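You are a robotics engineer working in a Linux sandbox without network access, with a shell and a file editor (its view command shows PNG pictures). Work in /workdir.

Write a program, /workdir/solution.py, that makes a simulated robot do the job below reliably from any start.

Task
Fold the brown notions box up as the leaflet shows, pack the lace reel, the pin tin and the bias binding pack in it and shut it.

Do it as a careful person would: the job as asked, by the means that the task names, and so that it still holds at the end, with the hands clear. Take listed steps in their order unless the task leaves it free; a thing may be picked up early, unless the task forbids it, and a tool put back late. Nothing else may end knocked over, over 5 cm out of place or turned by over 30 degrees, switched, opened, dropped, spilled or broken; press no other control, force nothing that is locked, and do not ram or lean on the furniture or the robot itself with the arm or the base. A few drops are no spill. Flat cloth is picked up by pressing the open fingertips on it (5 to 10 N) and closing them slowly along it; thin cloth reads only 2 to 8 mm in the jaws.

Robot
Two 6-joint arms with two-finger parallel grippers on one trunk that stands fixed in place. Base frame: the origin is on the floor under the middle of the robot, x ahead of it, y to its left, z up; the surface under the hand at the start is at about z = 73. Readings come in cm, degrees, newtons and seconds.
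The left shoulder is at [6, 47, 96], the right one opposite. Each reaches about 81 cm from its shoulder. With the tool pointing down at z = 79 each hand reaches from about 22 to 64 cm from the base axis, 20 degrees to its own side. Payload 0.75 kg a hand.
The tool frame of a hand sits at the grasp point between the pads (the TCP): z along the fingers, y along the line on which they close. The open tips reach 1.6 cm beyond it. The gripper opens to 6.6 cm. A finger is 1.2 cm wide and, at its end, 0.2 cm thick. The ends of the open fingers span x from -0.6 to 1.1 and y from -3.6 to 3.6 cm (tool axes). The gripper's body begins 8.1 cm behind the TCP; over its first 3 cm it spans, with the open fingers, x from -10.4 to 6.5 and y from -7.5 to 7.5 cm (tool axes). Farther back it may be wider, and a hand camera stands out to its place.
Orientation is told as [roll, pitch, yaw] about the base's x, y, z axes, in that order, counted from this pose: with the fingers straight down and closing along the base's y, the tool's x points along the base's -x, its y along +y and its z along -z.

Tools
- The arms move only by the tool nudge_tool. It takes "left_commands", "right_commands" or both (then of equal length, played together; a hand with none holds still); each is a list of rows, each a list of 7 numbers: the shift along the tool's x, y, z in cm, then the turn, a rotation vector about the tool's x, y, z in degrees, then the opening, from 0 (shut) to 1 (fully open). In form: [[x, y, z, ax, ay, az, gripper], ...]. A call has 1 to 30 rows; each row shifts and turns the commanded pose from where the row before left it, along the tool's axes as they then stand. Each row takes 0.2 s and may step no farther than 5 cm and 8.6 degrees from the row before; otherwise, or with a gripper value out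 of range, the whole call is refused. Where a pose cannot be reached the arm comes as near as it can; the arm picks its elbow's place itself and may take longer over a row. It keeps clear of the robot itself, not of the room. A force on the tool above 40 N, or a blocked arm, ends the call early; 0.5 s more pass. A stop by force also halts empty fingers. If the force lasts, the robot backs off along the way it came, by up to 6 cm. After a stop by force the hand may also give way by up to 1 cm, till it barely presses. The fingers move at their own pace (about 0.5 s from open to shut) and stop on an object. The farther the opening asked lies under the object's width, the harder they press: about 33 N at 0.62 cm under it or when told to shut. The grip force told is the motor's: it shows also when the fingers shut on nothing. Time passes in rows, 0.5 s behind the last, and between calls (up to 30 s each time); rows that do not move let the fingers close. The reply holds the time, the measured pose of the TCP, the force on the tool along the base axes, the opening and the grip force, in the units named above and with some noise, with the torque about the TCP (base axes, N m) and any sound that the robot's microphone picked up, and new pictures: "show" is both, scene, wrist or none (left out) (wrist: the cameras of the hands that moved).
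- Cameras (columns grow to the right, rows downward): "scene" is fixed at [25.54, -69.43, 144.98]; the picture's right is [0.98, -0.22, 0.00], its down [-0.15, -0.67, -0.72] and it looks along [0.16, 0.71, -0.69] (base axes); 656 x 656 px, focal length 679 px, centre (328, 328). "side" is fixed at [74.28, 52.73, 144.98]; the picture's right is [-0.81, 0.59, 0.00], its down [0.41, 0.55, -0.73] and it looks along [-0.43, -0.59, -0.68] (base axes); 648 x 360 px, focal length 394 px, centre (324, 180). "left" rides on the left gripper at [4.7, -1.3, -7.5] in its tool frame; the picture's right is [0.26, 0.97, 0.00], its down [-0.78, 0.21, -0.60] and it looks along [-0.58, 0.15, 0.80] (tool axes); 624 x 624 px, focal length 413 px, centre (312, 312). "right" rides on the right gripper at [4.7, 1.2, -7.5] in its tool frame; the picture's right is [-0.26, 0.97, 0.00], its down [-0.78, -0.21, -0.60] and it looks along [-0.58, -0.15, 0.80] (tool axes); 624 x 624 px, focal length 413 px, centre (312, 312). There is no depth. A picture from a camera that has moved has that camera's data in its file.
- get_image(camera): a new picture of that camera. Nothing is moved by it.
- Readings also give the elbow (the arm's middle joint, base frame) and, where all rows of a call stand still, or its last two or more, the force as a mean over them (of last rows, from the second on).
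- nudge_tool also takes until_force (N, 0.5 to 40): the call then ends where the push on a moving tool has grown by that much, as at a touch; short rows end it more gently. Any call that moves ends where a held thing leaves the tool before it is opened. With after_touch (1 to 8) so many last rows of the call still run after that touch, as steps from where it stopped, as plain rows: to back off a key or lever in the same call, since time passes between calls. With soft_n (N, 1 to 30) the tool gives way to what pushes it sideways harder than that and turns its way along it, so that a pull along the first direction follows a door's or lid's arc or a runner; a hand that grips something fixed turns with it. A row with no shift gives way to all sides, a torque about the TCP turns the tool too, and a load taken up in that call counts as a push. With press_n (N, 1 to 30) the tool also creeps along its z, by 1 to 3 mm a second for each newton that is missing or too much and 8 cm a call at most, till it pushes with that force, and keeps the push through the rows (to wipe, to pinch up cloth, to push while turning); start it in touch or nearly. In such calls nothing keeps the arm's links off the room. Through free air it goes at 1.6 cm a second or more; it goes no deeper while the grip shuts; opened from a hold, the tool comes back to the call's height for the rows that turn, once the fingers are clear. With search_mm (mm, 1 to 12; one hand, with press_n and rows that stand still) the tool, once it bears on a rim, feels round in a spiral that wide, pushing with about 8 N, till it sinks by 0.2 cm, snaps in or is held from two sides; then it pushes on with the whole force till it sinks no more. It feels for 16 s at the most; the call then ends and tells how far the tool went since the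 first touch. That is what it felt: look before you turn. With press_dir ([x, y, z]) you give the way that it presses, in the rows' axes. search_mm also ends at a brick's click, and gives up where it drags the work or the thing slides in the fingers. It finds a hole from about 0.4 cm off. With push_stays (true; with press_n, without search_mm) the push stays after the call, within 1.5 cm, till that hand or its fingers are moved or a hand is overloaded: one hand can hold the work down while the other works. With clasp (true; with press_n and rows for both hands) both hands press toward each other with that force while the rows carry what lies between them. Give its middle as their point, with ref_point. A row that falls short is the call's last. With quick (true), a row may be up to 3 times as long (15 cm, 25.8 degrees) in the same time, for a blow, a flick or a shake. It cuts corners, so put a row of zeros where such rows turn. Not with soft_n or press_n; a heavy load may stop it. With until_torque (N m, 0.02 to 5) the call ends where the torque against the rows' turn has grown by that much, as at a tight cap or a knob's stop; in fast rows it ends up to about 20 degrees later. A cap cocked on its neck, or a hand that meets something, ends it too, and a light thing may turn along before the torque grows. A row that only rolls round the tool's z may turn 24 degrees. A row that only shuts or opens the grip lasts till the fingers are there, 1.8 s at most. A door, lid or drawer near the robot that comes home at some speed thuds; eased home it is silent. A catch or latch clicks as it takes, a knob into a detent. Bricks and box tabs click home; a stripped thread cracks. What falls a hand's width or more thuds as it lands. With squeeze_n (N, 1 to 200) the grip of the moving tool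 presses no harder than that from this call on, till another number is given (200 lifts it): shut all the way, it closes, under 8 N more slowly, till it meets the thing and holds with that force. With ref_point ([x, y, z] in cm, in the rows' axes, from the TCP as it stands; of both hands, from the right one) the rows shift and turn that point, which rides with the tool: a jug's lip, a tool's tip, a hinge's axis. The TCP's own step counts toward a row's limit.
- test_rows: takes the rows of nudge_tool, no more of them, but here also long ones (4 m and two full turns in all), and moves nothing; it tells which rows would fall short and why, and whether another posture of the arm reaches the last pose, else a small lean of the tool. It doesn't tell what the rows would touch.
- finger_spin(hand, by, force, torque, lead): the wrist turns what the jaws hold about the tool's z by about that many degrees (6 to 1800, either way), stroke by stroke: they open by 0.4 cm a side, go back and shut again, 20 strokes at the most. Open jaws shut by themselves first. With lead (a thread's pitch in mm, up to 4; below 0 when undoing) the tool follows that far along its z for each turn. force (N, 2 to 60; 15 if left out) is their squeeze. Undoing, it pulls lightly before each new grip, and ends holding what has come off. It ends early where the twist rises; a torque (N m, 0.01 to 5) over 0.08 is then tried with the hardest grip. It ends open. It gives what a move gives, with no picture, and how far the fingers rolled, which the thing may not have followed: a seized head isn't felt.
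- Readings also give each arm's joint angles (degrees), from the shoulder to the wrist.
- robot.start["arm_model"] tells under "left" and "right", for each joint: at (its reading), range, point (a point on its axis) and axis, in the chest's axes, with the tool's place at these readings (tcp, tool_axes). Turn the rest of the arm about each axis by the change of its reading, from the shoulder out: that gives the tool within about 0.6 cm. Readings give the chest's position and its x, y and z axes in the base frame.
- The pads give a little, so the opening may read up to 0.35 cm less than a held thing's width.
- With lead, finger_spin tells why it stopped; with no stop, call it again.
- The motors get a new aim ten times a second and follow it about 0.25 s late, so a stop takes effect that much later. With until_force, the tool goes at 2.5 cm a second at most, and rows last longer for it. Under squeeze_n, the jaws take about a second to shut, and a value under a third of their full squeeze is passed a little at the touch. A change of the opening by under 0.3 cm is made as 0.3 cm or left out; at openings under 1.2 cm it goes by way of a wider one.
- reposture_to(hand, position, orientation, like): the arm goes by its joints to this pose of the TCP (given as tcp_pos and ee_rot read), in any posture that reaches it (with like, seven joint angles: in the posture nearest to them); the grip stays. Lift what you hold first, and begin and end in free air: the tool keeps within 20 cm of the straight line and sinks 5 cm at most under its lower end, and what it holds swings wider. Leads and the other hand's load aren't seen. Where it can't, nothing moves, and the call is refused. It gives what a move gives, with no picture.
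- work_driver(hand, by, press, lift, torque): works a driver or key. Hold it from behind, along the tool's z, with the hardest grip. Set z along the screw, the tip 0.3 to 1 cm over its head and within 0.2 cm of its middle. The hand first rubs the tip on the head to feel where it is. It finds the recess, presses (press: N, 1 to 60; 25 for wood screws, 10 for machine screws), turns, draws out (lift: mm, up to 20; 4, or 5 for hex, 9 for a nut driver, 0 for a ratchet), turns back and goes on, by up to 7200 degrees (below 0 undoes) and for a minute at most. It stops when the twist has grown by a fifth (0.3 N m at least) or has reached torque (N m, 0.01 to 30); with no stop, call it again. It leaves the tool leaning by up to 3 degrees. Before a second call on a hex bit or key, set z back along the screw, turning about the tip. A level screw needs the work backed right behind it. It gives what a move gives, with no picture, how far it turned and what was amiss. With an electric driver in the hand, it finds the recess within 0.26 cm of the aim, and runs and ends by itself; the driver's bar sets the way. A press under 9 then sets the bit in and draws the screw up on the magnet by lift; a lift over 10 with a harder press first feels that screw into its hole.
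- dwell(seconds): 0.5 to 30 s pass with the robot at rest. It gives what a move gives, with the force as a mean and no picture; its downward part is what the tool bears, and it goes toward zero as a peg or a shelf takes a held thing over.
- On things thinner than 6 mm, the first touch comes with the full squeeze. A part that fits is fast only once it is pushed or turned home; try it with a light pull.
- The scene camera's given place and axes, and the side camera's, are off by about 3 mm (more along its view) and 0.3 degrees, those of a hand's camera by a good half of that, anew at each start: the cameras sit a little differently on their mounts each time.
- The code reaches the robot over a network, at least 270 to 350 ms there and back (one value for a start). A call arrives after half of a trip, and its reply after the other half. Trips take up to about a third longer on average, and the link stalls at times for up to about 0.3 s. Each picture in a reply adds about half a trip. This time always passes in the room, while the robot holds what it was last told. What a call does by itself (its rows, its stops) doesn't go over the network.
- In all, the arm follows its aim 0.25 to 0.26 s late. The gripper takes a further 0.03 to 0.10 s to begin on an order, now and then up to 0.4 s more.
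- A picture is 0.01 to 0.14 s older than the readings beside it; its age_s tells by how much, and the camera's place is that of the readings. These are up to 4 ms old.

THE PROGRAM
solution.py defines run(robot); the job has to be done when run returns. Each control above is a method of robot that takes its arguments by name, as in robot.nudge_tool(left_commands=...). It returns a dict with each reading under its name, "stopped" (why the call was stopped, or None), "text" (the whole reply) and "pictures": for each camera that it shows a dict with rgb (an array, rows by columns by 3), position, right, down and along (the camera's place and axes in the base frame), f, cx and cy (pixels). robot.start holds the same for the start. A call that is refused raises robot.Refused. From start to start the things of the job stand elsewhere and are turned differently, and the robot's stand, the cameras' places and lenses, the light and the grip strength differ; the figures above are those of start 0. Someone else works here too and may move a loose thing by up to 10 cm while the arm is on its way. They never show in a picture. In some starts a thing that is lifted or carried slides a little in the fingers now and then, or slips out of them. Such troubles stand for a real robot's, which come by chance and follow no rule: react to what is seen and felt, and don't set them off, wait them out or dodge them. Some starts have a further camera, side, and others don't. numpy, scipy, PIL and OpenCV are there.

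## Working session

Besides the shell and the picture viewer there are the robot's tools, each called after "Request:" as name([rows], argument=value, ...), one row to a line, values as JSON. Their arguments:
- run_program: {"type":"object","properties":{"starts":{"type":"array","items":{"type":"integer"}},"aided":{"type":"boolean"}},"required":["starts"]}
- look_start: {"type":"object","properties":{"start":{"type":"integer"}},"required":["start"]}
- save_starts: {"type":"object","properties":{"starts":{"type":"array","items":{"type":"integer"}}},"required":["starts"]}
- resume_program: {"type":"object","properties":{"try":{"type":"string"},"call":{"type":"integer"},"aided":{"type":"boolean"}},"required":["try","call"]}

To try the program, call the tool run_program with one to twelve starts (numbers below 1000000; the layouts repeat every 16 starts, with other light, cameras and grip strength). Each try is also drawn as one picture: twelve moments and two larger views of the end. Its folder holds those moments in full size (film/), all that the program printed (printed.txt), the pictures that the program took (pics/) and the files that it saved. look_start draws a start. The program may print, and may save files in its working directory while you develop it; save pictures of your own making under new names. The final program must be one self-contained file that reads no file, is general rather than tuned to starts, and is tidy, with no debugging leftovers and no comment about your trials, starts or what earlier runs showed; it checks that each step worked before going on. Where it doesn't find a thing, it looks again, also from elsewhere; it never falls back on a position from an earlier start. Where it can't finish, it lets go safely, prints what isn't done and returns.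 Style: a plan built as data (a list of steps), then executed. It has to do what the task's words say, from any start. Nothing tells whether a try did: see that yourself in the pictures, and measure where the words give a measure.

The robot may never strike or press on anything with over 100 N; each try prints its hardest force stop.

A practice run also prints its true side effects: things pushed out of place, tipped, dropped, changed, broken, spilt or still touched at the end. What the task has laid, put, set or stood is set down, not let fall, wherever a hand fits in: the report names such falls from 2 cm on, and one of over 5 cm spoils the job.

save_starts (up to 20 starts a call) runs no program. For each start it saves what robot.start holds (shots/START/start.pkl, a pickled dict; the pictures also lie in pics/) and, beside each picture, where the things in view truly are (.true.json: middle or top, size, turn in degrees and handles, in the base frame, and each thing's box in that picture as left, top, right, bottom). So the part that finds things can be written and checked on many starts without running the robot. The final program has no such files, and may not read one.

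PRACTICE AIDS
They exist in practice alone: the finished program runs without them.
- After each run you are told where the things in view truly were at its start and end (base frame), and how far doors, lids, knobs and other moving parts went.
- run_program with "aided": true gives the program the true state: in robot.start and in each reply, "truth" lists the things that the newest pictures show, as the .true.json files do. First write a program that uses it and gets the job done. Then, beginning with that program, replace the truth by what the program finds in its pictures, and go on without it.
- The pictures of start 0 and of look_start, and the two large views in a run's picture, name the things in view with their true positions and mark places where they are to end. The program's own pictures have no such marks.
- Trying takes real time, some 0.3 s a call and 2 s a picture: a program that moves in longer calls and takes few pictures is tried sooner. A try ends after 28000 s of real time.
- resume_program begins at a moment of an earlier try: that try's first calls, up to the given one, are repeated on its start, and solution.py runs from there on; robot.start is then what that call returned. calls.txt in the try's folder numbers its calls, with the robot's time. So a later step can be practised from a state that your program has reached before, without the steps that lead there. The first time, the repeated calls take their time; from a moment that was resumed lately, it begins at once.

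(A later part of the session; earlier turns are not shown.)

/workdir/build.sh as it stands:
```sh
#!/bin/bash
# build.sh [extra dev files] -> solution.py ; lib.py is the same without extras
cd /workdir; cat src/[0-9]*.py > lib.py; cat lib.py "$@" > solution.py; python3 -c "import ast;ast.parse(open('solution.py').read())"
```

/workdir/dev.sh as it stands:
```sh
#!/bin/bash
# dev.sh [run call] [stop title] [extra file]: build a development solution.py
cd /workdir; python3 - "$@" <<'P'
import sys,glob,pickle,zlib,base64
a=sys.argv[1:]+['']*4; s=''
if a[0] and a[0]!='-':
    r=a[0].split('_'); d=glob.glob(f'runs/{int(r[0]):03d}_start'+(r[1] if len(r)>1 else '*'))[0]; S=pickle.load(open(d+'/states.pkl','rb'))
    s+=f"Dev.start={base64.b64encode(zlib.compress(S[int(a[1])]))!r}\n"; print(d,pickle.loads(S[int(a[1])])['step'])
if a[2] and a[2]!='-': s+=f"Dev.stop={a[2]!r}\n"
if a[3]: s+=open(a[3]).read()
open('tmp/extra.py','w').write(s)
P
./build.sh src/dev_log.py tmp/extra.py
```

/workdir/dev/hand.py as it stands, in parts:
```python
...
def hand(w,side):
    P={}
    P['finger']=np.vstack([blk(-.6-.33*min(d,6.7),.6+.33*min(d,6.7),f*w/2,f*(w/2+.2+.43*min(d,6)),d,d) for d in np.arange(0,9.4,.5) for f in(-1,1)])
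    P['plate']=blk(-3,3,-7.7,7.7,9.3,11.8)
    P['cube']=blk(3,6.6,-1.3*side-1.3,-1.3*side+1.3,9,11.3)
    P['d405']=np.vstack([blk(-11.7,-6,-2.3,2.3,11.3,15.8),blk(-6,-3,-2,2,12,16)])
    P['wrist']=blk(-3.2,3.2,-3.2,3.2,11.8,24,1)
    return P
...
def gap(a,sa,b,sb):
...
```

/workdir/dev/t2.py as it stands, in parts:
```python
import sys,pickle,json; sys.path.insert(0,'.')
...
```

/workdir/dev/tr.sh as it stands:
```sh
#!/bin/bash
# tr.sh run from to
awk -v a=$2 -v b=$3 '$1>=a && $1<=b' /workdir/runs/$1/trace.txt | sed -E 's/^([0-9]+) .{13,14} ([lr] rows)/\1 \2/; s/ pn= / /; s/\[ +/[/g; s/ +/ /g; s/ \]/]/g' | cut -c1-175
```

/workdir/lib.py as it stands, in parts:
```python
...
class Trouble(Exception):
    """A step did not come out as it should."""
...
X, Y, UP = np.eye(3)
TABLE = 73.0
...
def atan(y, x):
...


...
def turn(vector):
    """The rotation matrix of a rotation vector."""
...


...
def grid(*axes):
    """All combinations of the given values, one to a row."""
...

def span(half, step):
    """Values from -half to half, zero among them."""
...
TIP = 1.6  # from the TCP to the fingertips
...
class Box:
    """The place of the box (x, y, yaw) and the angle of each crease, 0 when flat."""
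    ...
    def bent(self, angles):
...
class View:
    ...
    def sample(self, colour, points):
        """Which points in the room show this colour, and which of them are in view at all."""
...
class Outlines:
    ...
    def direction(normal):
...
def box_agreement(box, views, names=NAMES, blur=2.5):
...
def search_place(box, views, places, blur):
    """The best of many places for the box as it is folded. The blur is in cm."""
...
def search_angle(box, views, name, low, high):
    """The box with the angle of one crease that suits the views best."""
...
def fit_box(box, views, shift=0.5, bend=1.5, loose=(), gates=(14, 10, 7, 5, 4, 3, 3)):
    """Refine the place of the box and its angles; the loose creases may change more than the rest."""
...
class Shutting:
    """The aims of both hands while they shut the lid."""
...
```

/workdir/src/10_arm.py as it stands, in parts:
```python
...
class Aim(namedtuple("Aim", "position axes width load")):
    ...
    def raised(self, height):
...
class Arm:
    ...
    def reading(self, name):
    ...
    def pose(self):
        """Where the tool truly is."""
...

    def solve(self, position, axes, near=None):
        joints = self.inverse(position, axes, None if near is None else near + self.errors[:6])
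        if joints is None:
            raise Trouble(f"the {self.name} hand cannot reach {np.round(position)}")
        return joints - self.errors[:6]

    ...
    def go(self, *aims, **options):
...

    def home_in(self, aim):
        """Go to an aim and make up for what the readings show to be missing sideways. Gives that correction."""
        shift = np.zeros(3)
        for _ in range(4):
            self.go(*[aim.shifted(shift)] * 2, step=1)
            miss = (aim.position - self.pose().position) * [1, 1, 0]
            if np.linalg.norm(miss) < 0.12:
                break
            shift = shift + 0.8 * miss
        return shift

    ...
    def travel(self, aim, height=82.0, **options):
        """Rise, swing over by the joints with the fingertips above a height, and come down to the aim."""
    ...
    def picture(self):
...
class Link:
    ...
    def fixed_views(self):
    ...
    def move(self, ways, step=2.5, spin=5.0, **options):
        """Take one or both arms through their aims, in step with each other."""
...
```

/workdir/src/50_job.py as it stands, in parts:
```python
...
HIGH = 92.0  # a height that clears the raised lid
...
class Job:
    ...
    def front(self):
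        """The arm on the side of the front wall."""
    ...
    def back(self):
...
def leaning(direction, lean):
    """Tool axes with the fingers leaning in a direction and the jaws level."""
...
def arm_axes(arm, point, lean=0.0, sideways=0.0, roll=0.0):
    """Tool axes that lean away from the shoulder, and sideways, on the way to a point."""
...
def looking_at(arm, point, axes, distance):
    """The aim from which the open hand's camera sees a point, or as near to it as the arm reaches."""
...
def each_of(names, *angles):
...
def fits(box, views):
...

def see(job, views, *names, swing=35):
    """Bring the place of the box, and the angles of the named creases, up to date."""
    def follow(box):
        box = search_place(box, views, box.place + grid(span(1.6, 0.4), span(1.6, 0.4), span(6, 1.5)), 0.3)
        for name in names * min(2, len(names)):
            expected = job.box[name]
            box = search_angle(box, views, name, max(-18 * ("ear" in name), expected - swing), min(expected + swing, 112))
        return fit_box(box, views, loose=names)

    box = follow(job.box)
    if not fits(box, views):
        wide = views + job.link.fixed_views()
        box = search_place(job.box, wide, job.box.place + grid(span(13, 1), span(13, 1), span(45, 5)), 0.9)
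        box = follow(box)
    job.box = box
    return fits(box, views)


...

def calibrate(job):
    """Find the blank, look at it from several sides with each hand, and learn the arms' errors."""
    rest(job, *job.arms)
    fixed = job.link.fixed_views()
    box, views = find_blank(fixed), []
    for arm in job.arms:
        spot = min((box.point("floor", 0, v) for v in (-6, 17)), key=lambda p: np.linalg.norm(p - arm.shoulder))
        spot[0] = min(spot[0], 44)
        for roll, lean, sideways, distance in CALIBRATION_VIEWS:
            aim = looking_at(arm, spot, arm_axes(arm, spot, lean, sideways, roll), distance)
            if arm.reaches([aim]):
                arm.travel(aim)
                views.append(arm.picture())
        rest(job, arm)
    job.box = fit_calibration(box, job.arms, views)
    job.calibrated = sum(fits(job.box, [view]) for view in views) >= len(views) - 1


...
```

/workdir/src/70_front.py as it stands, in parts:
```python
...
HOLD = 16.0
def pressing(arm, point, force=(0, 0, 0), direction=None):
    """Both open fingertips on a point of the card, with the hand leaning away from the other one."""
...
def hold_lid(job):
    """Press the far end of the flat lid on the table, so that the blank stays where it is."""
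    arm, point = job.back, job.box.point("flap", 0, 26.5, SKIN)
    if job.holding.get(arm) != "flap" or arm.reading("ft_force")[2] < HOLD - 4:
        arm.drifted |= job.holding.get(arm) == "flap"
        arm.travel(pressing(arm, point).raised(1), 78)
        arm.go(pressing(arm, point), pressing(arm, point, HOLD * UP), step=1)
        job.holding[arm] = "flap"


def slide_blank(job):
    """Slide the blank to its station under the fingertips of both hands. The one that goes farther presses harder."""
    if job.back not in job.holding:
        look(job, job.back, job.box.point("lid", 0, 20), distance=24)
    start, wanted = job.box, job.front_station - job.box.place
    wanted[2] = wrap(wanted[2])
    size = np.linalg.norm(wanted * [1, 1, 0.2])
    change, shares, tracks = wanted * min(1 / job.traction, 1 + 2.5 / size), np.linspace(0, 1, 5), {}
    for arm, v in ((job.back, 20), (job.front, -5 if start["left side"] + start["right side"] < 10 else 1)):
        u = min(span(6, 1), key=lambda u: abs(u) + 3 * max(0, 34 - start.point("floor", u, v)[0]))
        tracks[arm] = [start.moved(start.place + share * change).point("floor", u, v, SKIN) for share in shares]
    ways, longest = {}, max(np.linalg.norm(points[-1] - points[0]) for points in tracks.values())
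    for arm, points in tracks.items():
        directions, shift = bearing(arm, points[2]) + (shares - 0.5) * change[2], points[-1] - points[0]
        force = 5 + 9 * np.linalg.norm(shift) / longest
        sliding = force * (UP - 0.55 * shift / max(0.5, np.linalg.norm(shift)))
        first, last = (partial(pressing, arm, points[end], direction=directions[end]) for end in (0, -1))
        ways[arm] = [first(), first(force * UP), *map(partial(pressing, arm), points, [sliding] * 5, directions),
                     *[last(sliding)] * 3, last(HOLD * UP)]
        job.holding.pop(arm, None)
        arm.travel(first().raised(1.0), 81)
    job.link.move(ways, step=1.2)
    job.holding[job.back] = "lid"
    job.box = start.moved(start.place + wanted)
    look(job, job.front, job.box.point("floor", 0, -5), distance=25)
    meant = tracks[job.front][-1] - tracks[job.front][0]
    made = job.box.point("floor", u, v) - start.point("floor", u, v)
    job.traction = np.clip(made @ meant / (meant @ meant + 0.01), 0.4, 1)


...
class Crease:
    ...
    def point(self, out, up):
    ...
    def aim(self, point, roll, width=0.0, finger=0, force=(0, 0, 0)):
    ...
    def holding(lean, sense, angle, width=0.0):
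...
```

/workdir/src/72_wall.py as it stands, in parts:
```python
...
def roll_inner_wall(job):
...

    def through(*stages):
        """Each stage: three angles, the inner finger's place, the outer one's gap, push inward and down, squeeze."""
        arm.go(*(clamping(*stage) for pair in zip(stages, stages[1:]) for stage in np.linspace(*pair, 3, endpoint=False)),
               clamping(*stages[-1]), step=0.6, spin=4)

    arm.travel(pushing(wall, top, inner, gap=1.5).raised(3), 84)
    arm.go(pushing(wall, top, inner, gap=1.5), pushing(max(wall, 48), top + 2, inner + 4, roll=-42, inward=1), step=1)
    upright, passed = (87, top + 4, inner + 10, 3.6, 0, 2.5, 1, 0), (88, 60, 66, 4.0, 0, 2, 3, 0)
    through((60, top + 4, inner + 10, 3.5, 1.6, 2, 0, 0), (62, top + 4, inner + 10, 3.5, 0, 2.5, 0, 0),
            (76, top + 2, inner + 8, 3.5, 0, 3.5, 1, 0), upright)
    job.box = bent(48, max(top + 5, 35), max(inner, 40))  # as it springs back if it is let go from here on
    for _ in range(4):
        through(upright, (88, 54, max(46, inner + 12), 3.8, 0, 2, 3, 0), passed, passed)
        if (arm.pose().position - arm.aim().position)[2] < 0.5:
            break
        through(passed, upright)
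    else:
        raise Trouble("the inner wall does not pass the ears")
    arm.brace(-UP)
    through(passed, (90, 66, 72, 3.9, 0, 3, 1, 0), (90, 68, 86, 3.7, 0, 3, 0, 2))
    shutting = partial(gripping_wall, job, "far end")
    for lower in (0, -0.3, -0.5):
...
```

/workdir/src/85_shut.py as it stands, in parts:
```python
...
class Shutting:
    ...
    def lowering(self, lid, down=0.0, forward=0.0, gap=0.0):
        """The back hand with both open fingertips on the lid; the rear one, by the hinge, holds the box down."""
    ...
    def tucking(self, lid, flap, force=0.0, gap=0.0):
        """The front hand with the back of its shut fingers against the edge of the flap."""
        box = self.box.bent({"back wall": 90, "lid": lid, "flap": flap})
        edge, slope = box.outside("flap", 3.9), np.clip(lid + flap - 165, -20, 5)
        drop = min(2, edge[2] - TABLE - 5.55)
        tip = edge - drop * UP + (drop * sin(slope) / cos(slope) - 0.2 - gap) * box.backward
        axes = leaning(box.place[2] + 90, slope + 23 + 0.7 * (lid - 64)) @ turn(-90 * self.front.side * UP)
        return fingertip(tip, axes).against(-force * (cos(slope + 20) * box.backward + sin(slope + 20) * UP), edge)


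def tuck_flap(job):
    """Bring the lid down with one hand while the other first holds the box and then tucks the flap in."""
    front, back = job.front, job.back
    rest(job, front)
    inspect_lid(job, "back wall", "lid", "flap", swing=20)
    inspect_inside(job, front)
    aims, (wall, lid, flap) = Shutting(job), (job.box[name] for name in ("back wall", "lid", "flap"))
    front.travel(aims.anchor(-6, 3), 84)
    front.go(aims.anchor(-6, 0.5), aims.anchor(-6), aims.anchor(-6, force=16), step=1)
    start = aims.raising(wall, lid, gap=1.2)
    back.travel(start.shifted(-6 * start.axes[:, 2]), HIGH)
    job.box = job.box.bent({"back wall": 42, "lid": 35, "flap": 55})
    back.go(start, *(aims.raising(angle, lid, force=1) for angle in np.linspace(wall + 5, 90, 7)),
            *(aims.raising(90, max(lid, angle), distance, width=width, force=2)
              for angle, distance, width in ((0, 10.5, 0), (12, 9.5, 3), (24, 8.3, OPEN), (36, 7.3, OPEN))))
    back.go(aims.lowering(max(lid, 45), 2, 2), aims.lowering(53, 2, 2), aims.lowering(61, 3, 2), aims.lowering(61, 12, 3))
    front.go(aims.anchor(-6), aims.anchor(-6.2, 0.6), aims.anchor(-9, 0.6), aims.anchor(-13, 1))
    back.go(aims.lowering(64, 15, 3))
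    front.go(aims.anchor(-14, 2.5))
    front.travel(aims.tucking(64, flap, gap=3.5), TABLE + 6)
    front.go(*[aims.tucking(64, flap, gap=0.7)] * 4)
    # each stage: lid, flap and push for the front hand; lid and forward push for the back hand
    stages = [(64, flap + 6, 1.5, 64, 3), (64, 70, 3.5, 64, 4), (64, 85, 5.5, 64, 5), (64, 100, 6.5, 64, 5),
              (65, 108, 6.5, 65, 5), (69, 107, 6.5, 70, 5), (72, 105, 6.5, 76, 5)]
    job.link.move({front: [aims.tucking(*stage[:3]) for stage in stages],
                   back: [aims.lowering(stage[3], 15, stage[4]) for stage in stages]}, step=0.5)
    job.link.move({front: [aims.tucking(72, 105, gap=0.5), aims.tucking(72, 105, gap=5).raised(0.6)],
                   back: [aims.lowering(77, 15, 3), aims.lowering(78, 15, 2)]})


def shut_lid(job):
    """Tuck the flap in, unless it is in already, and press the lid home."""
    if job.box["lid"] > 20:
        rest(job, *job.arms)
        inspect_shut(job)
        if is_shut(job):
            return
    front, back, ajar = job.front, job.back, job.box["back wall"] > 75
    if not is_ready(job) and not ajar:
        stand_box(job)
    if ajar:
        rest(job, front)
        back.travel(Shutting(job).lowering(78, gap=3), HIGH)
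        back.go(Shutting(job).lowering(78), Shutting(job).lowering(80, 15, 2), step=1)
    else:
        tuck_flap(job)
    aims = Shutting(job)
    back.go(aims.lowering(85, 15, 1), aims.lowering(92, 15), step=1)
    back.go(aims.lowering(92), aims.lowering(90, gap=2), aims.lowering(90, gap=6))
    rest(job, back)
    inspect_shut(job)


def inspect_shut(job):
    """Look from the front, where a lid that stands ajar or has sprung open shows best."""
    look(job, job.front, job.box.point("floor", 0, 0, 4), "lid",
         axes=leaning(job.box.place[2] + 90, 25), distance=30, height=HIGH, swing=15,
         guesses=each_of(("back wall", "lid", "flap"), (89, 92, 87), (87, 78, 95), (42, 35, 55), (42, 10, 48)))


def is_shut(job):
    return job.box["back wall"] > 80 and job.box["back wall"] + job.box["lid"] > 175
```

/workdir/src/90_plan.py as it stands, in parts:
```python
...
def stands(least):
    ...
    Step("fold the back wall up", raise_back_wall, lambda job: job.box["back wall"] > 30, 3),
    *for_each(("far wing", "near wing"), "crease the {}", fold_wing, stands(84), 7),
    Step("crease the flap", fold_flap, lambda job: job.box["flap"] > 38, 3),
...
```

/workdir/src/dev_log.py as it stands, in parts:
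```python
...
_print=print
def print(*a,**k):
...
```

```bash
cd /workdir && cat > tmp/e1.py <<'E'
from dev.ed import sub, cut
sub('85_shut.py','drop = min(2, edge[2] - TABLE - 5.55)','drop = min(2, edge[2] - TABLE - 6.1)')
s=open('src/85_shut.py').read()
a=s.index("    # each stage: lid, flap and push"); b=s.index("def shut_lid")
s=s[:a]+'''
    def through(*stages):
        """Each stage: lid, flap and push for the front hand; lid and forward push for the back hand."""
        job.link.move({front: [aims.tucking(*stage[:3]) for stage in stages],
                       back: [aims.lowering(stage[3], 15, stage[4]) for stage in stages]}, step=0.35)

    through((64, flap + 6, 1.5, 64, 3), (64, 70, 3.5, 64, 4), (64, 85, 5.5, 64, 5), (64, 100, 6.5, 64, 5),
            (65, 108, 6.5, 65, 5))
    if front.miss(-job.box.backward) > 0.5:
        raise Trouble("the flap does not bend far enough")
    through((69, 107, 6.5, 70, 5), (72, 105, 6.5, 76, 5))
    job.link.move({front: [aims.tucking(72, 105, gap=0.5), aims.tucking(72, 105, gap=5).raised(0.6)],
                   back: [aims.lowering(77, 15, 3), aims.lowering(78, 15, 2)]})
    if back.miss(UP) > 0.45:
        raise Trouble("the lid does not go down")


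'''+s[b:]
a=s.index("def inspect_shut"); b=s.index("def is_shut")
s=s[:a]+'''def inspect_shut(job):
    """Look from the front, where a lid that stands ajar or has sprung open shows best."""
    guesses = each_of(("back wall", "lid", "flap"), (89, 92, 87), (87, 78, 95), (48, 40, 52), (42, 10, 48))
    view = look(job, job.front, job.box.point("floor", 0, 0, 4), "lid", guesses=guesses,
                axes=leaning(job.box.place[2] + 90, 25), distance=30, height=HIGH, swing=15)
    top = np.array([job.box.point("floor", u, v, 4.9) for u, v in grid(span(7, 0.5), span(5, 0.5))])
    if is_shut(job) and sum(view.sample(colour, top)[0].sum() for colour in ("red", "purple")) > 12:
        job.box = job.box.bent(guesses[2])


'''+s[b:]
open('src/85_shut.py','w').write(s)

sub('10_arm.py','''    def solve(self, position''','''    def miss(self, way):
        """How far the tool has stayed off its aim in a direction."""
        return (self.pose().position - self.aim().position) @ way

    def solve(self, position''')
sub('10_arm.py','''    def home_in(self''','''    def bear_down(self, pressing, force):
        """Press harder step by step, until the reading shows a force on top of the joints' friction.
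        pressing gives the aim for a load. Gives the load that it took."""
        for load in np.linspace(0.6, 1, 4) * force:
            self.go(pressing(load * UP), step=1)
            if self.reading("ft_force")[2] > force + 9:
                break
        return load

    def home_in(self''')
sub('72_wall.py','if (arm.pose().position - arm.aim().position)[2] < 0.5:','if arm.miss(UP) < 0.5:')
sub('70_front.py','''        arm.go(pressing(arm, point), pressing(arm, point, HOLD * UP), step=1)
''','''        arm.go(pressing(arm, point), step=1)
        arm.bear_down(partial(pressing, arm, point), HOLD)
''')
sub('70_front.py','''        force = 5 + 9 * np.linalg.norm(shift) / longest
        sliding = force * (UP - 0.55 * shift / max(0.5, np.linalg.norm(shift)))
        first, last = (partial(pressing, arm, points[end], direction=directions[end]) for end in (0, -1))
        ways[arm] = [first(), first(force * UP), *map(partial(pressing, arm), points, [sliding] * 5, directions),
                     *[last(sliding)] * 3, last(HOLD * UP)]
        job.holding.pop(arm, None)
        arm.travel(first().raised(1.0), 81)
''','''        first, last = (partial(pressing, arm, points[end], direction=directions[end]) for end in (0, -1))
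        job.holding.pop(arm, None)
        arm.travel(first().raised(1.0), 81)
        arm.go(first(), step=1)
        force = arm.bear_down(first, 5 + 9 * np.linalg.norm(shift) / longest)
        sliding = force * (UP - 0.55 * shift / max(0.5, np.linalg.norm(shift)))
        ways[arm] = [*map(partial(pressing, arm), points, [sliding] * 5, directions), *[last(sliding)] * 3,
                     last(max(force, 10) * UP)]
''')
s=open('src/50_job.py').read()
a=s.index("def see(job"); b=s.index("def calibrate")
s=s[:a]+'''def see(job, views, *names, swing=35, guesses=({},)):
    """Bring the place of the box, and the angles of the named creases, up to date. Guesses are sets of
    angles, for when the creases may have ended in quite different ways."""
    def follow(guess):
        box = search_place(guess, views, guess.place + grid(span(1.6, 0.4), span(1.6, 0.4), span(6, 1.5)), 0.3)
        for name in names * min(2, len(names)):
            least = max(-18 * ("ear" in name), guess[name] - swing)
            box = search_angle(box, views, name, least, min(guess[name] + swing, 112))
        return fit_box(box, views, loose=names)

    def best(boxes):
        return max(map(follow, boxes), key=lambda box: box_agreement(box, views) @ [1, -0.4])

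    guesses = [job.box.bent(angles) for angles in guesses]
    job.box = best(guesses)
    if not fits(job.box, views):
        wide, places = views + job.link.fixed_views(), guesses[0].place + grid(span(13, 1), span(13, 1), span(45, 5))
        job.box = best(search_place(guess, wide, places, 0.9) for guess in guesses)
    return fits(job.box, views)


def look(job, arm, point, *names, axes=None, distance=21.0, height=82.0, **options):
    """Look at a point of the box, and from farther off if what is seen there does not fit. Gives the view."""
    for farther, roll in ((0, 0), (8, 25), (12, -25)):
        tool = arm_axes(arm, point) if axes is None else axes
        arm.travel(looking_at(arm, point, tool @ turn(UP * roll), distance + farther), height)
        view = arm.picture()
        if see(job, [view], *names, **options):
            return view
    raise Trouble("the box is not seen as expected")


'''+s[b:]
open('src/50_job.py','w').write(s)
sub('90_plan.py','fold_wing, stands(84), 7','fold_wing, stands(86), 7')
E
python3 tmp/e1.py && ./build.sh && python3 -m dev.dry 0 6 -c | tail -20; cat dev/dry.py | head -70
```

```text
0 lace [40. 34.] clear 3.4; pin  [ 43. -37.] clear 2.5; bias [50. 35.] clear 3.1; Not done: shut the lid
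   t=1196 {'fold the near back ear in': (1.6, 'd405', 'd405'), 'lock the tabs': (1.2, 'finger', 'plate'), 'set the near back ear square': (2.1, 'd405', 'd405'), 'shut the lid': (0.3, 'plate', 'plate')}
6 lace [57. 22.] clear 2.8; bias [63. 51.] clear 24.4; Not done: shut the lid
   t=1183 {'fold the near back ear in': (1.9, 'd405', 'd405'), 'lock the tabs': (1.3, 'plate', 'finger'), 'set the near back ear square': (2.1, 'd405', 'd405'), 'shut the lid': (0.3, 'plate', 'plate')}
# python3 -m dev.dry [layouts]: run the plan on an ideal robot with ideal vision
from dev.hand import *
import lib,json,glob,pickle,sys,traceback
class Ref(Exception): pass
class Ideal:
    Refused=Ref
    def __init__(s,st):
        s.start=pickle.load(open(f'shots/{st}/start.pkl','rb')); s.r={k:v for k,v in s.start.items() if k!='pictures'}; s.t=0; s.job=None; s.C={}; s.worst={}; s.tag=''
    def put(s,a,p,R,w):
        q=a.inverse(p,R,a.joints())
        if q is None: print('   unreachable command',s.tag,a.name,p); return
        j=s.job; lo=0
        if not clears_body(Aim(p+.35*X,R,0,0)) and s.tag+'B' not in s.worst: s.worst[s.tag+'B']=p.round(1)
        if j.grasp and j.grasp.arm is a: lo=GOODS[j.grasp.name].width
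        elif a is j.front and j.box['front wall']>30 and (a in j.holding or s.tag.startswith(('roll','fold the back','stand','crease the n','crease the f'))): lo=.84
        s.r.update({f'{a.name}_tcp_pos':p,f'{a.name}_ee_rot':Rotation.from_matrix(R@FINGERS_DOWN).as_euler('xyz',degrees=True),f'{a.name}_joint angles':np.insert(q*a.signs,2,0),f'{a.name}_width':max(w,lo),f'{a.name}_ft_force':a.load[:3]})
        j.link.readings.update(s.r)
    def out(s): return dict(s.r,stopped=None,text='',time_s=s.t,heard='click' if s.tag.startswith('lock') else None)
    def check(s):
        A=[Aim(*a.read_pose(),a.width,None) for a in s.job.arms]
        if np.linalg.norm(A[0].position-A[1].position)<42:
            g=gap(A[0],1,A[1],-1)
            if g[0]<s.worst.get(s.tag,(2.5,))[0]: s.worst[s.tag]=g
    def nudge_tool(s,**k):
        n=len(k.get('left_commands') or k['right_commands']); C={a:a.read_pose() for a in s.job.arms}; C.update(getattr(s,'C',{}))
        for i in range(n):
            for a in s.job.arms:
                if f'{a.name}_commands' in k:
                    r=k[f'{a.name}_commands'][i]; p,R=C[a]; C[a]=p+R@r[:3],R@turn(r[3:6]); s.put(a,*C[a],r[6]*OPEN)
            if CHECK and i%2==0: s.check()
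        for a in s.job.arms:
            if f'{a.name}_commands' in k: s.put(a,*a.forward(a.target),a.opening)
        s.C=C; s.t+=.2*n+.9; return s.out()
    def reposture_to(s,hand,position,orientation,like):
        a=s.job.arms[hand=='right']; R=Rotation.from_euler('xyz',orientation,degrees=True).as_matrix()@FINGERS_DOWN; s.C[a]=np.array(position),R; s.put(a,*s.C[a],a.opening); s.t+=1.5; return s.out()
CHECK='-c' in sys.argv
OFF=[np.array(eval(x[2:]),float) for x in sys.argv if x.startswith('-o')]
if OFF:
    def hb(job,slack=0): job.box=job.box.moved(job.front_station+OFF[0]*[1,job.way,job.way]); lib.hold_lid(job)
    lib.hold_blank=hb
for st in [int(x) for x in sys.argv[1:] if x[0]!='-'] or range(16):
    T={}
    for f in glob.glob(f'shots/{st}/pics/*.true.json'):
        t=json.load(open(f)); t=t.get('things',t) if isinstance(t,dict) else t
        T.update({x['name']:x for x in t})
    R=Ideal(st); job=R.job=Job(R); b=T['brown notions box']; true={n:np.array([*T[n]['centre'][:2],T[n]['yaw']]) for n in GOODS}
    nameof=lambda g:[n for n in GOODS if GOODS[n].colour==g.colour][0]
    Arm.picture=lambda s:None; Link.fixed_views=lambda s:[]
    lib.find_blank=lambda v:Box([*b['centre'][:2],b['yaw']]); job.box=lib.find_blank(0); lib.fit_calibration=lambda box,*a:box; lib.fits=lambda *a:True; lib.see=lambda *a,**k:True
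    lib.spot_good=lambda g,v:true[nameof(g)].copy(); lib.spot_packed=lambda g,v,bx:true[nameof(g)].copy() if nameof(g) in job.placed else None
    lib.bare_table=lambda v,p:np.load(f'tmp/table_{st}.npy') if glob.glob(f'tmp/table_{st}.npy') else (p[:,0]>29)&(p[:,0]<68)&(np.abs(p[:,1])<(47 if st!=6 else 55))&((p[:,1]<32)|(st!=6))
    lib.fit_box=lambda b,*a,**k:b; lib.box_agreement=lambda b,*a:np.array([b['lid'],0.])
    sd=lib.__dict__.setdefault('_sd',lib.set_down)
    def set_down(job,goal,h): sd(job,goal,h); R.tag[0]=='g' and print(goal.name[:4],goal.foot[:2],'clear %.1f'%(clearance(job,[goal.foot])[0]-radius(GOODS[goal.name])),end='; '); true[goal.name]=np.array([*goal.foot[:2],goal.direction-goal.skew])
    lib.set_down=set_down
    co=lib.__dict__.setdefault('_co',lib.carry_out)
    def carry(job,step): R.tag=step.title; return co(job,step)
    lib.carry_out=carry
    print(st,end=' ')
    try: lib.execute(job,PLAN)
    except Exception: traceback.print_exc(limit=-3)
    print('   t=%.0f'%R.t,R.worst or '')
```

```bash
cd /workdir && python3 - <<'E'
s=open('dev/dry.py').read()
s=s.replace("Arm.picture=lambda s:None;","Arm.picture=lambda s:type('V',(),{'sample':lambda *a:(np.zeros(1),0)})();")
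s=s.replace("lib.see=lambda *a,**k:True","lib.see=lambda job,*a,guesses=({},),**k:setattr(job,'box',job.box.bent(guesses[0])) or True")
open('dev/dry.py','w').write(s)
E
cat > tmp/c1.py <<'E'
from dev.hand import *
import types
job=types.SimpleNamespace(box=Box((38.3,0,0)),front=types.SimpleNamespace(side=-1),back=types.SimpleNamespace(side=1))
A=Shutting(job)
for st in [(64,54,1.5,64,3),(64,70,3.5,64,4),(64,85,5.5,64,5),(64,100,6.5,64,5),(65,108,6.5,65,5),(69,107,6.5,70,5),(72,105,6.5,76,5)]:
    f=A.tucking(*st[:3]); b=A.lowering(st[3],15,st[4]); print(st,gap(b,1,f,-1),(f.position+TIP*f.axes[:,2]-[38.3,0,73.15]).round(2),atan(f.axes[1,2],-f.axes[2,2]).round(1))
E
python3 -m tmp.c1 2>&1 || PYTHONPATH=. python3 tmp/c1.py; cat dev/hand.py
```

```text
(64, 54, 1.5, 64, 3) (2.5, 'plate', 'plate') [ 0.  -9.1  6.7] 3.0
(64, 70, 3.5, 64, 4) (1.9, 'plate', 'plate') [ 0.  -8.4  6. ] 3.0
(64, 85, 5.5, 64, 5) (1.6, 'plate', 'plate') [ 0.  -7.3  6. ] 7.0
(64, 100, 6.5, 64, 5) (3.1, 'plate', 'plate') [ 0. -6.  6.] 22.0
(65, 108, 6.5, 65, 5) (3.5, 'plate', 'plate') [ 0.  -5.5  6. ] 28.7
(69, 107, 6.5, 70, 5) (3.1, 'plate', 'plate') [ 0.  -5.7  6. ] 31.5
(72, 105, 6.5, 76, 5) (2.7, 'plate', 'plate') [ 0.  -5.9  6. ] 33.6
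import sys; sys.path.insert(0,'.'); sys.path.insert(0,'dev')
from lib import *
from t2 import Fake
np.set_printoptions(precision=1,suppress=True,linewidth=220)
def blk(x0,x1,y0,y1,d0,d1,s=.7):
    L=lambda a,b:np.linspace(a,b,max(2,int(abs(b-a)/s)+1))
    return grid(L(x0,x1),L(y0,y1),TIP-L(d0,d1))
def hand(w,side):
    P={}
    P['finger']=np.vstack([blk(-.6-.33*min(d,6.7),.6+.33*min(d,6.7),f*w/2,f*(w/2+.2+.43*min(d,6)),d,d) for d in np.arange(0,9.4,.5) for f in(-1,1)])
    P['plate']=blk(-3,3,-7.7,7.7,9.3,11.8)
    P['cube']=blk(3,6.6,-1.3*side-1.3,-1.3*side+1.3,9,11.3)
    P['d405']=np.vstack([blk(-11.7,-6,-2.3,2.3,11.3,15.8),blk(-6,-3,-2,2,12,16)])
    P['wrist']=blk(-3.2,3.2,-3.2,3.2,11.8,24,1)
    return P
def cloud(aim,side): return {k:aim.position+v@aim.axes.T for k,v in hand(aim.width,side).items()}
def gap(a,sa,b,sb):
    A,B=cloud(a,sa),cloud(b,sb); T={k:cKDTree(v) for k,v in B.items()}
    return min((round(float(T[m].query(A[k])[0].min()),1),k,m) for k in A for m in B)
def panels(box,s=.4):
    o={}
    for n,p in PANELS.items():
        lo,hi=p.outline.min(0),p.outline.max(0); g=grid(np.linspace(lo[0],hi[0],int((hi[0]-lo[0])/s)+2),np.linspace(lo[1],hi[1],int((hi[1]-lo[1])/s)+2))
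        g=g[outside(p.outline,g)<=.01]; R,t=box.frame(n); o[n]=t+np.c_[g,np.zeros(len(g))]@R.T
    return o
def boxgap(a,side,box,skip=()):
    A=cloud(a,side); B={k:cKDTree(v) for k,v in panels(box).items()}
    r=sorted((round(float(B[m].query(A[k])[0].min())-.15,1),k,m) for k in A for m in B if (k,m) not in skip)
    r+=[(round(float(v[:,2].min())-TABLE,1),k,'table') for k,v in A.items() if k!='finger']
    return sorted(r)[:3]
def mkjob(place,angles):
    j=Job(Fake(0)); j.box=Box(place,angles); return j
FRONT={'left side':88,'right side':88,'left front ear':90,'right front ear':90,'left back ear':82,'right back ear':82,'front wall':90,'wall top':71,'inner wall':109}
```

```bash
cd /workdir && python3 - <<'E'
s=open('dev/dry.py').read()
s=s.replace("if g[0]<s.worst.get(s.tag,(2.5,))[0]: s.worst[s.tag]=g","if g[0]<s.worst.get(s.tag,(2.5,))[0]: s.worst[s.tag]=(*g,[f'{f.name}:{f.line[:70]}' for f in traceback.extract_stack() if f.name in('tuck_flap','shut_lid','press_wall_top')][-1:],(A[1].position+TIP*A[1].axes[:,2]).round(1))")
open('dev/dry.py','w').write(s)
E
python3 -m dev.dry 0 -c | tail
```

```text
0 lace [40. 34.] clear 3.4; pin  [ 43. -37.] clear 2.5; bias [50. 35.] clear 3.1; The box is folded, packed and shut.
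   t=937 {'fold the near back ear in': (1.6, 'd405', 'd405', [], array([32. , -3.6, 76.7])), 'lock the tabs': (1.2, 'finger', 'plate', [], array([ 43.8, -20.6,  74.2])), 'set the near back ear square': (2.1, 'd405', 'd405', [], array([32.5,  3.6, 77.1])), 'shut the lid': (0.4, 'plate', 'plate', ['tuck_flap:through((64, flap + 6, 1.5, 64, 3), (64, 70, 3.5, 64, 4), (64, 85, 5.5'], array([37.5, -6.7, 80.5]))}
```

```bash
cd /workdir && echo "Dev.loud=True" > tmp/loud.py && ./dev.sh 113_10 463 - tmp/loud.py
```

```text
runs/113_start10 shut the lid
```

Request:
resume_program(try="113_start10", call=463, aided=true)

```text
start 10: the program ran to its end; ended at 1254 s after 114 calls; force stops 1, the hardest at 40 N; side effects: notions box flap is still touched; picture: runs/117_start10/film.png
truly, at the start (base frame, cm): brown notions box middle [46.2, 9.1, 73.1], turned 4.0 degrees; lace reel middle [58.4, 43.7, 73.9], turned 37.0 degrees; brown notions box inside top [46.2, 9.3, 73.3], turned 4.0 degrees; pin tin middle [54.8, -32.7, 73.9], turned -133.0 degrees; bias binding pack middle [39.4, 44.2, 73.8], turned -132.0 degrees; brown notions box left lid wing middle [35.0, 26.8, 73.1], turned to 0.0 degrees (shut 90.0, open 0.0); brown notions box lid middle [45.0, 27.2, 73.1], turned to -0.0 degrees (shut 90.0, open 0.0); brown notions box lid flap middle [44.4, 35.5, 73.1], turned to 0.0 degrees (shut 90.0, open 0.0); brown notions box left back ear middle [34.6, 17.6, 73.1], turned to 0.0 degrees (shut 90.0, open 0.0); brown notions box back wall middle [45.6, 18.4, 73.1], turned to -0.0 degrees (shut 90.0, open 0.0); brown notions box right lid wing middle [54.9, 28.2, 73.1], turned to 0.0 degrees (shut 90.0, open 0.0); brown notions box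 left front ear middle [35.9, -1.2, 73.1], turned to -0.0 degrees (shut 90.0, open 0.0); brown notions box right back ear middle [56.6, 19.1, 73.1], turned to 0.0 degrees (shut 90.0, open 0.0); brown notions box left side middle [35.2, 8.3, 73.1], turned to 0.0 degrees (shut 90.0, open 0.0); brown notions box inner wall middle [47.3, -5.6, 73.1], turned to 0.0 degrees (shut 90.0, open 0.0); brown notions box wall top middle [47.1, -3.0, 73.1], turned to -0.0 degrees (shut 90.0, open 0.0)
truly, at the end (base frame, cm): brown notions box middle [30.1, 32.2, 76.5], turned 1.0 degrees; lace reel middle [27.0, 28.6, 75.7], turned -50.0 degrees; pin tin middle [33.5, 28.6, 75.8], turned -58.0 degrees; bias binding pack middle [30.0, 32.6, 77.9], turned 179.0 degrees; brown notions box lid flap middle [29.7, 30.1, 96.5], turned to -8.9 degrees (shut 90.0, open 0.0); brown notions box lid middle [29.8, 35.0, 89.8], turned to 45.7 degrees (shut 90.0, open 0.0); brown notions box right lid wing middle [38.0, 33.5, 89.0], turned to 90.7 degrees (shut 90.0, open 0.0); brown notions box left lid wing middle [21.5, 33.2, 88.7], turned to 85.5 degrees (shut 90.0, open 0.0); brown notions box back wall middle [29.9, 38.5, 82.3], turned to 52.6 degrees (shut 90.0, open 0.0); brown notions box right back ear middle [35.9, 36.9, 82.0], turned to 88.0 degrees (shut 90.0, open 0.0); brown notions box left back ear middle [23.9, 36.7, 81.8], turned to 88.3 degrees (shut 90.0, open 0.0); brown notions box right side middle [38.7, 31.1, 78.8], turned to 89.9 degrees (shut 90.0, open 0.0); brown notions box left side middle [21.4, 30.8, 78.5], turned to 89.5 degrees (shut 90.0, open 0.0); brown notions box wall top middle [30.2, 24.1, 77.5], turned to 92.5 degrees (shut 90.0, open 0.0); brown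 notions box inner wall middle [30.2, 25.6, 75.6], turned to 86.6 degrees (shut 90.0, open 0.0); brown notions box front wall middle [30.2, 24.9, 75.3], turned to 89.4 degrees (shut 90.0, open 0.0)
truly, parts that move: brown notions box left lid wing turns from 90 (shut) to 0 (open) degrees: 0 at the start, 0 to 87.8 on the way, 85.5 at the end; brown notions box lid turns from 90 (shut) to 0 (open) degrees: -0 at the start, -0 to 93.2 on the way, 45.7 at the end; brown notions box lid flap turns from 90 (shut) to 0 (open) degrees: 0 at the start, -35.3 to 92.1 on the way, -8.9 at the end; brown notions box left back ear turns from 90 (shut) to 0 (open) degrees: 0 at the start, 0 to 89.5 on the way, 88.3 at the end; brown notions box back wall turns from 90 (shut) to 0 (open) degrees: -0 at the start, -0 to 90.8 on the way, 52.6 at the end; brown notions box right lid wing turns from 90 (shut) to 0 (open) degrees: 0 at the start, 0 to 94.1 on the way, 90.7 at the end; brown notions box left front ear turns from 90 (shut) to 0 (open) degrees: -0 at the start, -0 to 89.6 on the way, 89.6 at the end; brown notions box right back ear turns from 90 (shut) to 0 (open) degrees: 0 at the start, 0 to 89.4 on the way, 88 at the end
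463:shut the lid #513 t=1144 [30.6 23.9  0.5] [ 0.5 -0.3 -0.5] BW=48/41! LID=44/38! LW=86/86 RW=96/91! FL=52/15!
513:shut the lid #533 t=1175 [30.3 23.4  1.9] [ 0.3 -1.   0.9] RS=93/90 FW=82/89! BW=48/41! LID=40/38 RW=97/91! FL=52/14!
shut the lid: the box is not seen as expected
535:shut the lid #553 t=1207 [30.3 28.9 -3. ] [ 0.4  0.4 -4. ] RS=96/90! FW=77/89! LID=39/44! RW=97/91! FL=51/2!
shut the lid: the box is not seen as expected
555:shut the lid #571 t=1236 [30.1 28.7  0.7] [ 0.2  0.  -0.3] LS=87/90 RS=96/90! FW=71/89! LID=39/44! RW=94/91! FL=51/1!
shut the lid: the work is out of the right hand's reach
Not done: shut the lid
```

```bash
cd /workdir && dev/tr.sh 117_start10 463 513 | cut -c1-150
```

```text
464 shut the lid l rows=12 tip=[30.15 32.93 97.52] off=[0.14 -0.07 0.12] rot=[-0.1 -0.2 -0.1] F=[5. -4. 3.] w=6.6 g=0.1 
465 shut the lid r rows=7 tip=[30.07 -32.86 97.47] off=[0.06 0.13 0.07] rot=[0.3 -0.2 0.2] F=[7. 5. 0.] w=6.58 g=0.1 
466 shut the lid r rows=18 tip=[38.07 -14.33 90.73] off=[0.05 -0.03 -0.03] rot=[-0.1 -0.1 -0.1] F=[2. 1. 4.] w=6.58 g=0.1 
470 shut the lid r rows=12 tip=[35.91 -11.18 85.99] off=[-0.1 -0.03 -0.07] rot=[-0.1 0.2 0.1] F=[-7. -8. -0.] w=6.58 g=0.3 
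472 shut the lid r rows=11 tip=[39.36 -10.31 73.8] off=[0.07 -0.28 -0.15] rot=[-0.2 -0.1 0.] F=[1. 2. 3.] w=3.98 g=0.1 
473 shut the lid r rows=5 tip=[39.36 -10.32 73.63] off=[0.07 -0.29 -0.32] rot=[-0.1 0. 0.1] F=[-1. 0. 6.] w=0.83 g=33.0 
474 shut the lid r rows=7 tip=[37.92 -6.82 73.7] off=[-0.08 -0.21 -0.25] rot=[-0.2 0.1 0.4] F=[-8. -10. 2.] w=0.83 g=32.8 
475 shut the lid r rows=7 tip=[37.98 -6.68 79.83] off=[-0.03 -0.07 -0.12] rot=[-0.1 -0.1 0.] F=[1. 2. -6.] w=3.01 g=0.0 
476 shut the lid r rows=6 tip=[38.04 -6.64 91.82] off=[0.04 -0.04 -0.18] rot=[-0.2 -0.1 -0.2] F=[1. 3. -6.] w=3.01 g=0.1 
477 shut the lid r rows=10 tip=[36.12 -2.92 91.59] off=[0.04 -0.02 0.02] rot=[-0.1 -0.1 -0.2] F=[2. 1. 3.] w=6.6 g=0.1 
479 shut the lid r rows=2 tip=[36.16 -2.88 92.36] off=[0.08 0.03 0.36] rot=[-0.1 -0.1 0.1] F=[-8. -13. -3.] w=6.6 g=0.1 
480 shut the lid r rows=11 tip=[30.08 -32.97 97.6] off=[0.08 0.04 0.2] rot=[-0.3 -0.1 0.] F=[6. 4. 2.] w=6.6 g=0.0 
481 shut the lid l rows=8 tip=[31.98 16.36 98.97] off=[-0.14 0.07 -0.2] rot=[0.3 0.1 -0.] F=[-5. 7. -3.] w=6.6 g=0.0 
483 shut the lid l rows=8 tip=[30.09 33.09 97.57] off=[0.09 0.09 0.17] rot=[-0. -0.2 -0.1] F=[7. -4. 0.] w=6.6 g=0.0 
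484 shut the lid r rows=13 tip=[36.16 -2.4 91.54] off=[-0.32 -0.17 -0.02] rot=[-0.2 0. 0.2] F=[-2. -4. 3.] w=6.6 g=0.2 
486 shut the lid r rows=25 tip=[37.99 -6.07 81.77] off=[0.1 -0.07 0.24] rot=[-0. -0.7 0.] F=[1. 1. 3.] w=4.0 g=0.0 
487 shut the lid r rows=8 tip=[37.98 -5.84 78.84] off=[0.1 0.16 0.28] rot=[0.8 0. -0.] F=[-5. -2. 24.] w=4.0 g=0.1 
488 shut the lid l rows=13 tip=[37.64 15.54 91.25] off=[-0.04 0.16 0.03] rot=[0.4 -0.2 -0.1] F=[2. -0. 4.] w=0.0 g=25.1 
489 shut the lid l rows=15 tip=[37.88 3.52 82.36] off=[0.08 -0.65 1.2] rot=[-1.2 -0. 0.6] F=[1. -2. 13.] w=6.44 g=0.0 
490 shut the lid l rows=7 tip=[37.76 2.52 80.42] off=[-0.04 -0.66 0.39] rot=[-0.8 -0.4 0.1] F=[-1. 2. 18.] w=6.44 g=0.1 
491 shut the lid r rows=9 tip=[37.91 -13.04 79.4] off=[-0.03 -0.04 -0.14] rot=[-0.1 -0.1 -0.1] F=[6. 3. -8.] w=4.0 g=0.0 
492 shut the lid l rows=1 tip=[37.58 2.47 79.74] off=[-0.22 -0.6 -0.11] rot=[-0.8 -0.2 -0.] F=[-2. 2. 16.] w=6.42 g=0.2 
493 shut the lid r rows=1 tip=[37.89 -14.22 80.82] off=[-0.06 -0.2 -0.21] rot=[-0.3 -0.2 0.] F=[6. 3. -7.] w=4.0 g=0.1 
494 shut the lid r rows=30 tip=[36.11 -13.39 79.02] off=[-1.64 -0.59 -1.] rot=[3.9 5.9 10.7] F=[-4. -5. 2.] w=0.0 g=25.9 
495 shut the lid r rows=3 tip=[37.95 -12.86 79.85] off=[0.01 0.02 -0.15] rot=[0. 0.2 0.2] F=[-2. -2. -2.] w=0.0 g=25.9 
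496 shut the lid r rows=5 tip=[37.73 -10.09 79.94] off=[-0.18 0.01 -0.06] rot=[-0.2 0.1 0.2] F=[-8. -8. 1.] w=0.0 g=25.7 
497 shut the lid l rows=14 tip=[37.53 2.44 79.67] off=[-0.26 -0.6 -0.11] rot=[-0.5 0.1 -0.3] F=[-3. 7. 17.] w=6.46 g=0.0 
497 shut the lid r rows=14 tip=[36.96 -4.58 79.79] off=[-0.91 1.17 0.69] rot=[0.7 -0.5 1.4] F=[9. 8. -5.] w=0.0 g=26.0 
498 shut the lid l rows=4 tip=[37.53 2.2 79.08] off=[-0.27 -0.56 0.01] rot=[-0.8 -0.1 -0.2] F=[-4. 8. 17.] w=6.51 g=0.0 
498 shut the lid r rows=4 tip=[37.01 -5.01 79.73] off=[-0.86 1.17 0.62] rot=[0.8 -0.6 1.5] F=[8. 8. -6.] w=0.0 g=25.3 
499 shut the lid l rows=4 tip=[37.5 2.21 78.96] off=[-0.3 -0.51 0.03] rot=[-0.6 -0.3 -0.2] F=[-3. 6. 18.] w=6.49 g=0.0 
499 shut the lid r rows=4 tip=[38.04 -11.35 79.68] off=[0.11 -0.15 -0.02] rot=[-0.1 -0.1 -0.2] F=[8. 6. -6.] w=0.0 g=25.3 
500 shut the lid l rows=4 tip=[37.5 2.09 78.08] off=[-0.29 -0.51 0.12] rot=[-0.8 0.2 -0.1] F=[-6. 9. 19.] w=6.58 g=0.1 
501 shut the lid l rows=6 tip=[37.62 2.63 83.94] off=[-0.17 0.01 -0.16] rot=[0.1 0.3 -0.1] F=[0. 0. -6.] w=6.58 g=0.0 
502 shut the lid l rows=4 tip=[37.59 2.79 91.73] off=[-0.2 0.16 -0.27] rot=[0.4 0.4 -0.3] F=[0. 0. -6.] w=6.58 g=0.2 
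503 shut the lid l rows=12 tip=[30. 32.91 97.4] off=[-0.01 -0.09 -0.] rot=[-0.1 -0.3 0.2] F=[7. -4. 2.] w=6.58 g=0.1 
504 shut the lid r rows=6 tip=[38.05 -11.37 91.69] off=[0.13 -0.16 -0.31] rot=[-0.3 0.2 -0.4] F=[1. -0. -6.] w=0.0 g=25.6 
505 shut the lid r rows=15 tip=[37.86 -14.81 90.83] off=[-0.09 -0.17 0.06] rot=[0.1 0. 0.3] F=[1. 0. 3.] w=6.6 g=0.0 
509 shut the lid r rows=2 tip=[37.95 -14.91 91.95] off=[0. -0.26 -0.05] rot=[-0.4 0. 0.2] F=[0. 1. -6.] w=6.6 g=0.0 
510 shut the lid r rows=5 tip=[33.54 -19.95 96.58] off=[-0.04 -0.16 0.1] rot=[-0.2 -0.2 0.2] F=[7. 5. -1.] w=6.6 g=0.1 
```

View /workdir/runs/117_start10/film.png

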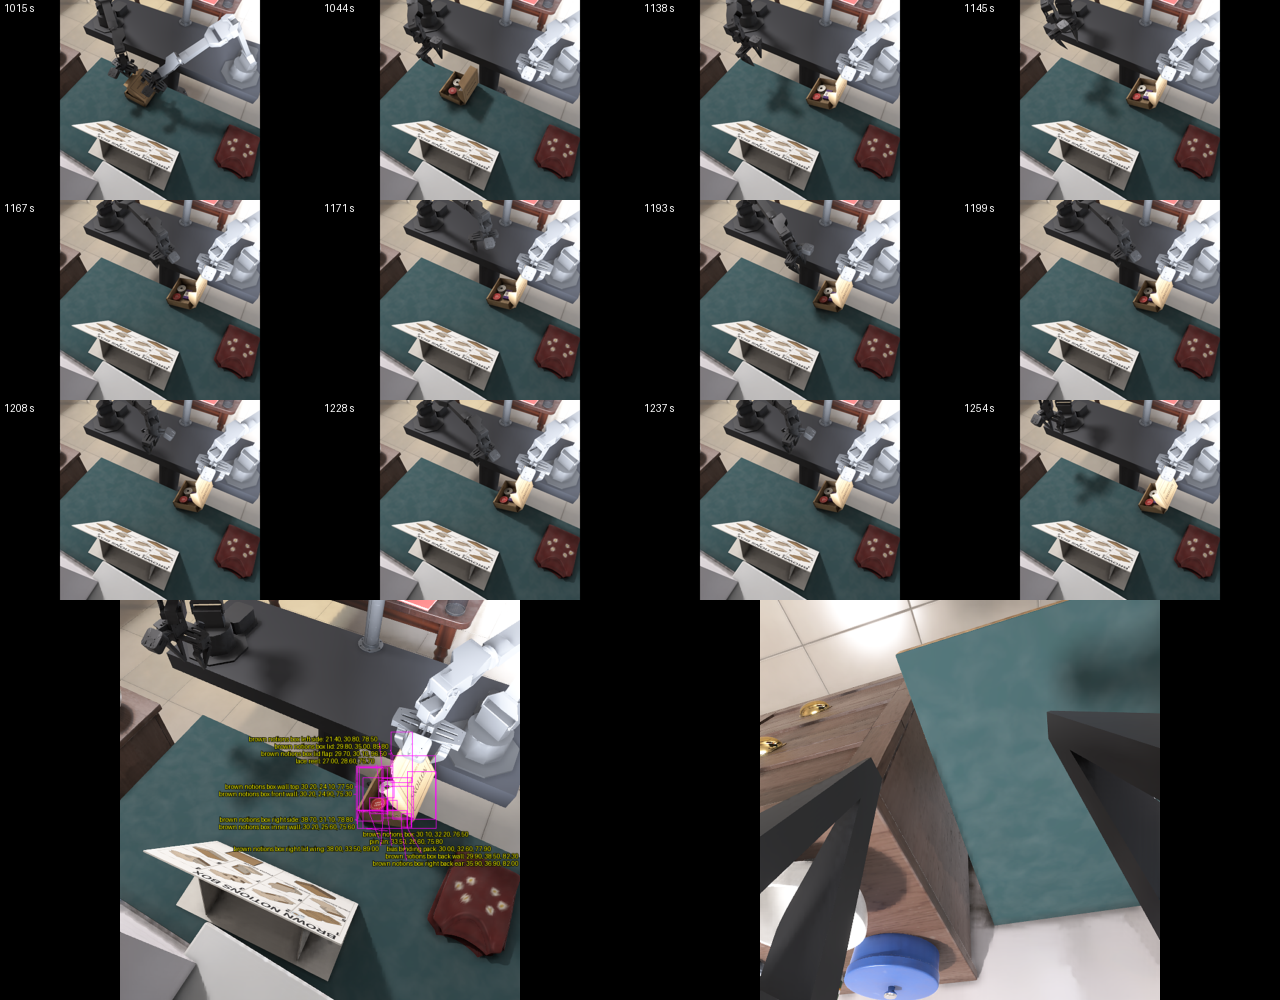

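```bash
cd /workdir && cat > tmp/x2.py <<'E'
def run(robot):
    N={}
    for cam in ('scene','side','right','left'):
        try: r=robot.get_image(camera=cam)
        except Exception: continue
        t=r['truth']; t=t.get('things',t) if isinstance(t,dict) else t
        N.update({x['name'][18:]:x.get('now',(x.get('centre'),x.get('yaw'))) for x in t if 'notions' in x['name']})
    _print(N)
E
./dev.sh - - - tmp/x2.py; cat > dev/last4.py <<'E'
from PIL import Image
import glob,sys
d=sorted(glob.glob('/workdir/runs/*_start*'))[-1]
fs=sorted(glob.glob(d+'/pics/*.png'))[-4:]
o=Image.new('RGB',(1000,1000))
for i,f in enumerate(fs):
    im=Image.open(f).convert('RGB')
    if 'side' in f: im=im.crop((280,30,520,270))
    if 'scene' in f: im=im.crop((110,130,400,420))
    o.paste(im.resize((500,500),Image.BICUBIC),(500*(i%2),500*(i//2)))
o.save('/workdir/tmp/s.png'); print(fs)
E
```

```text
(no output)
```

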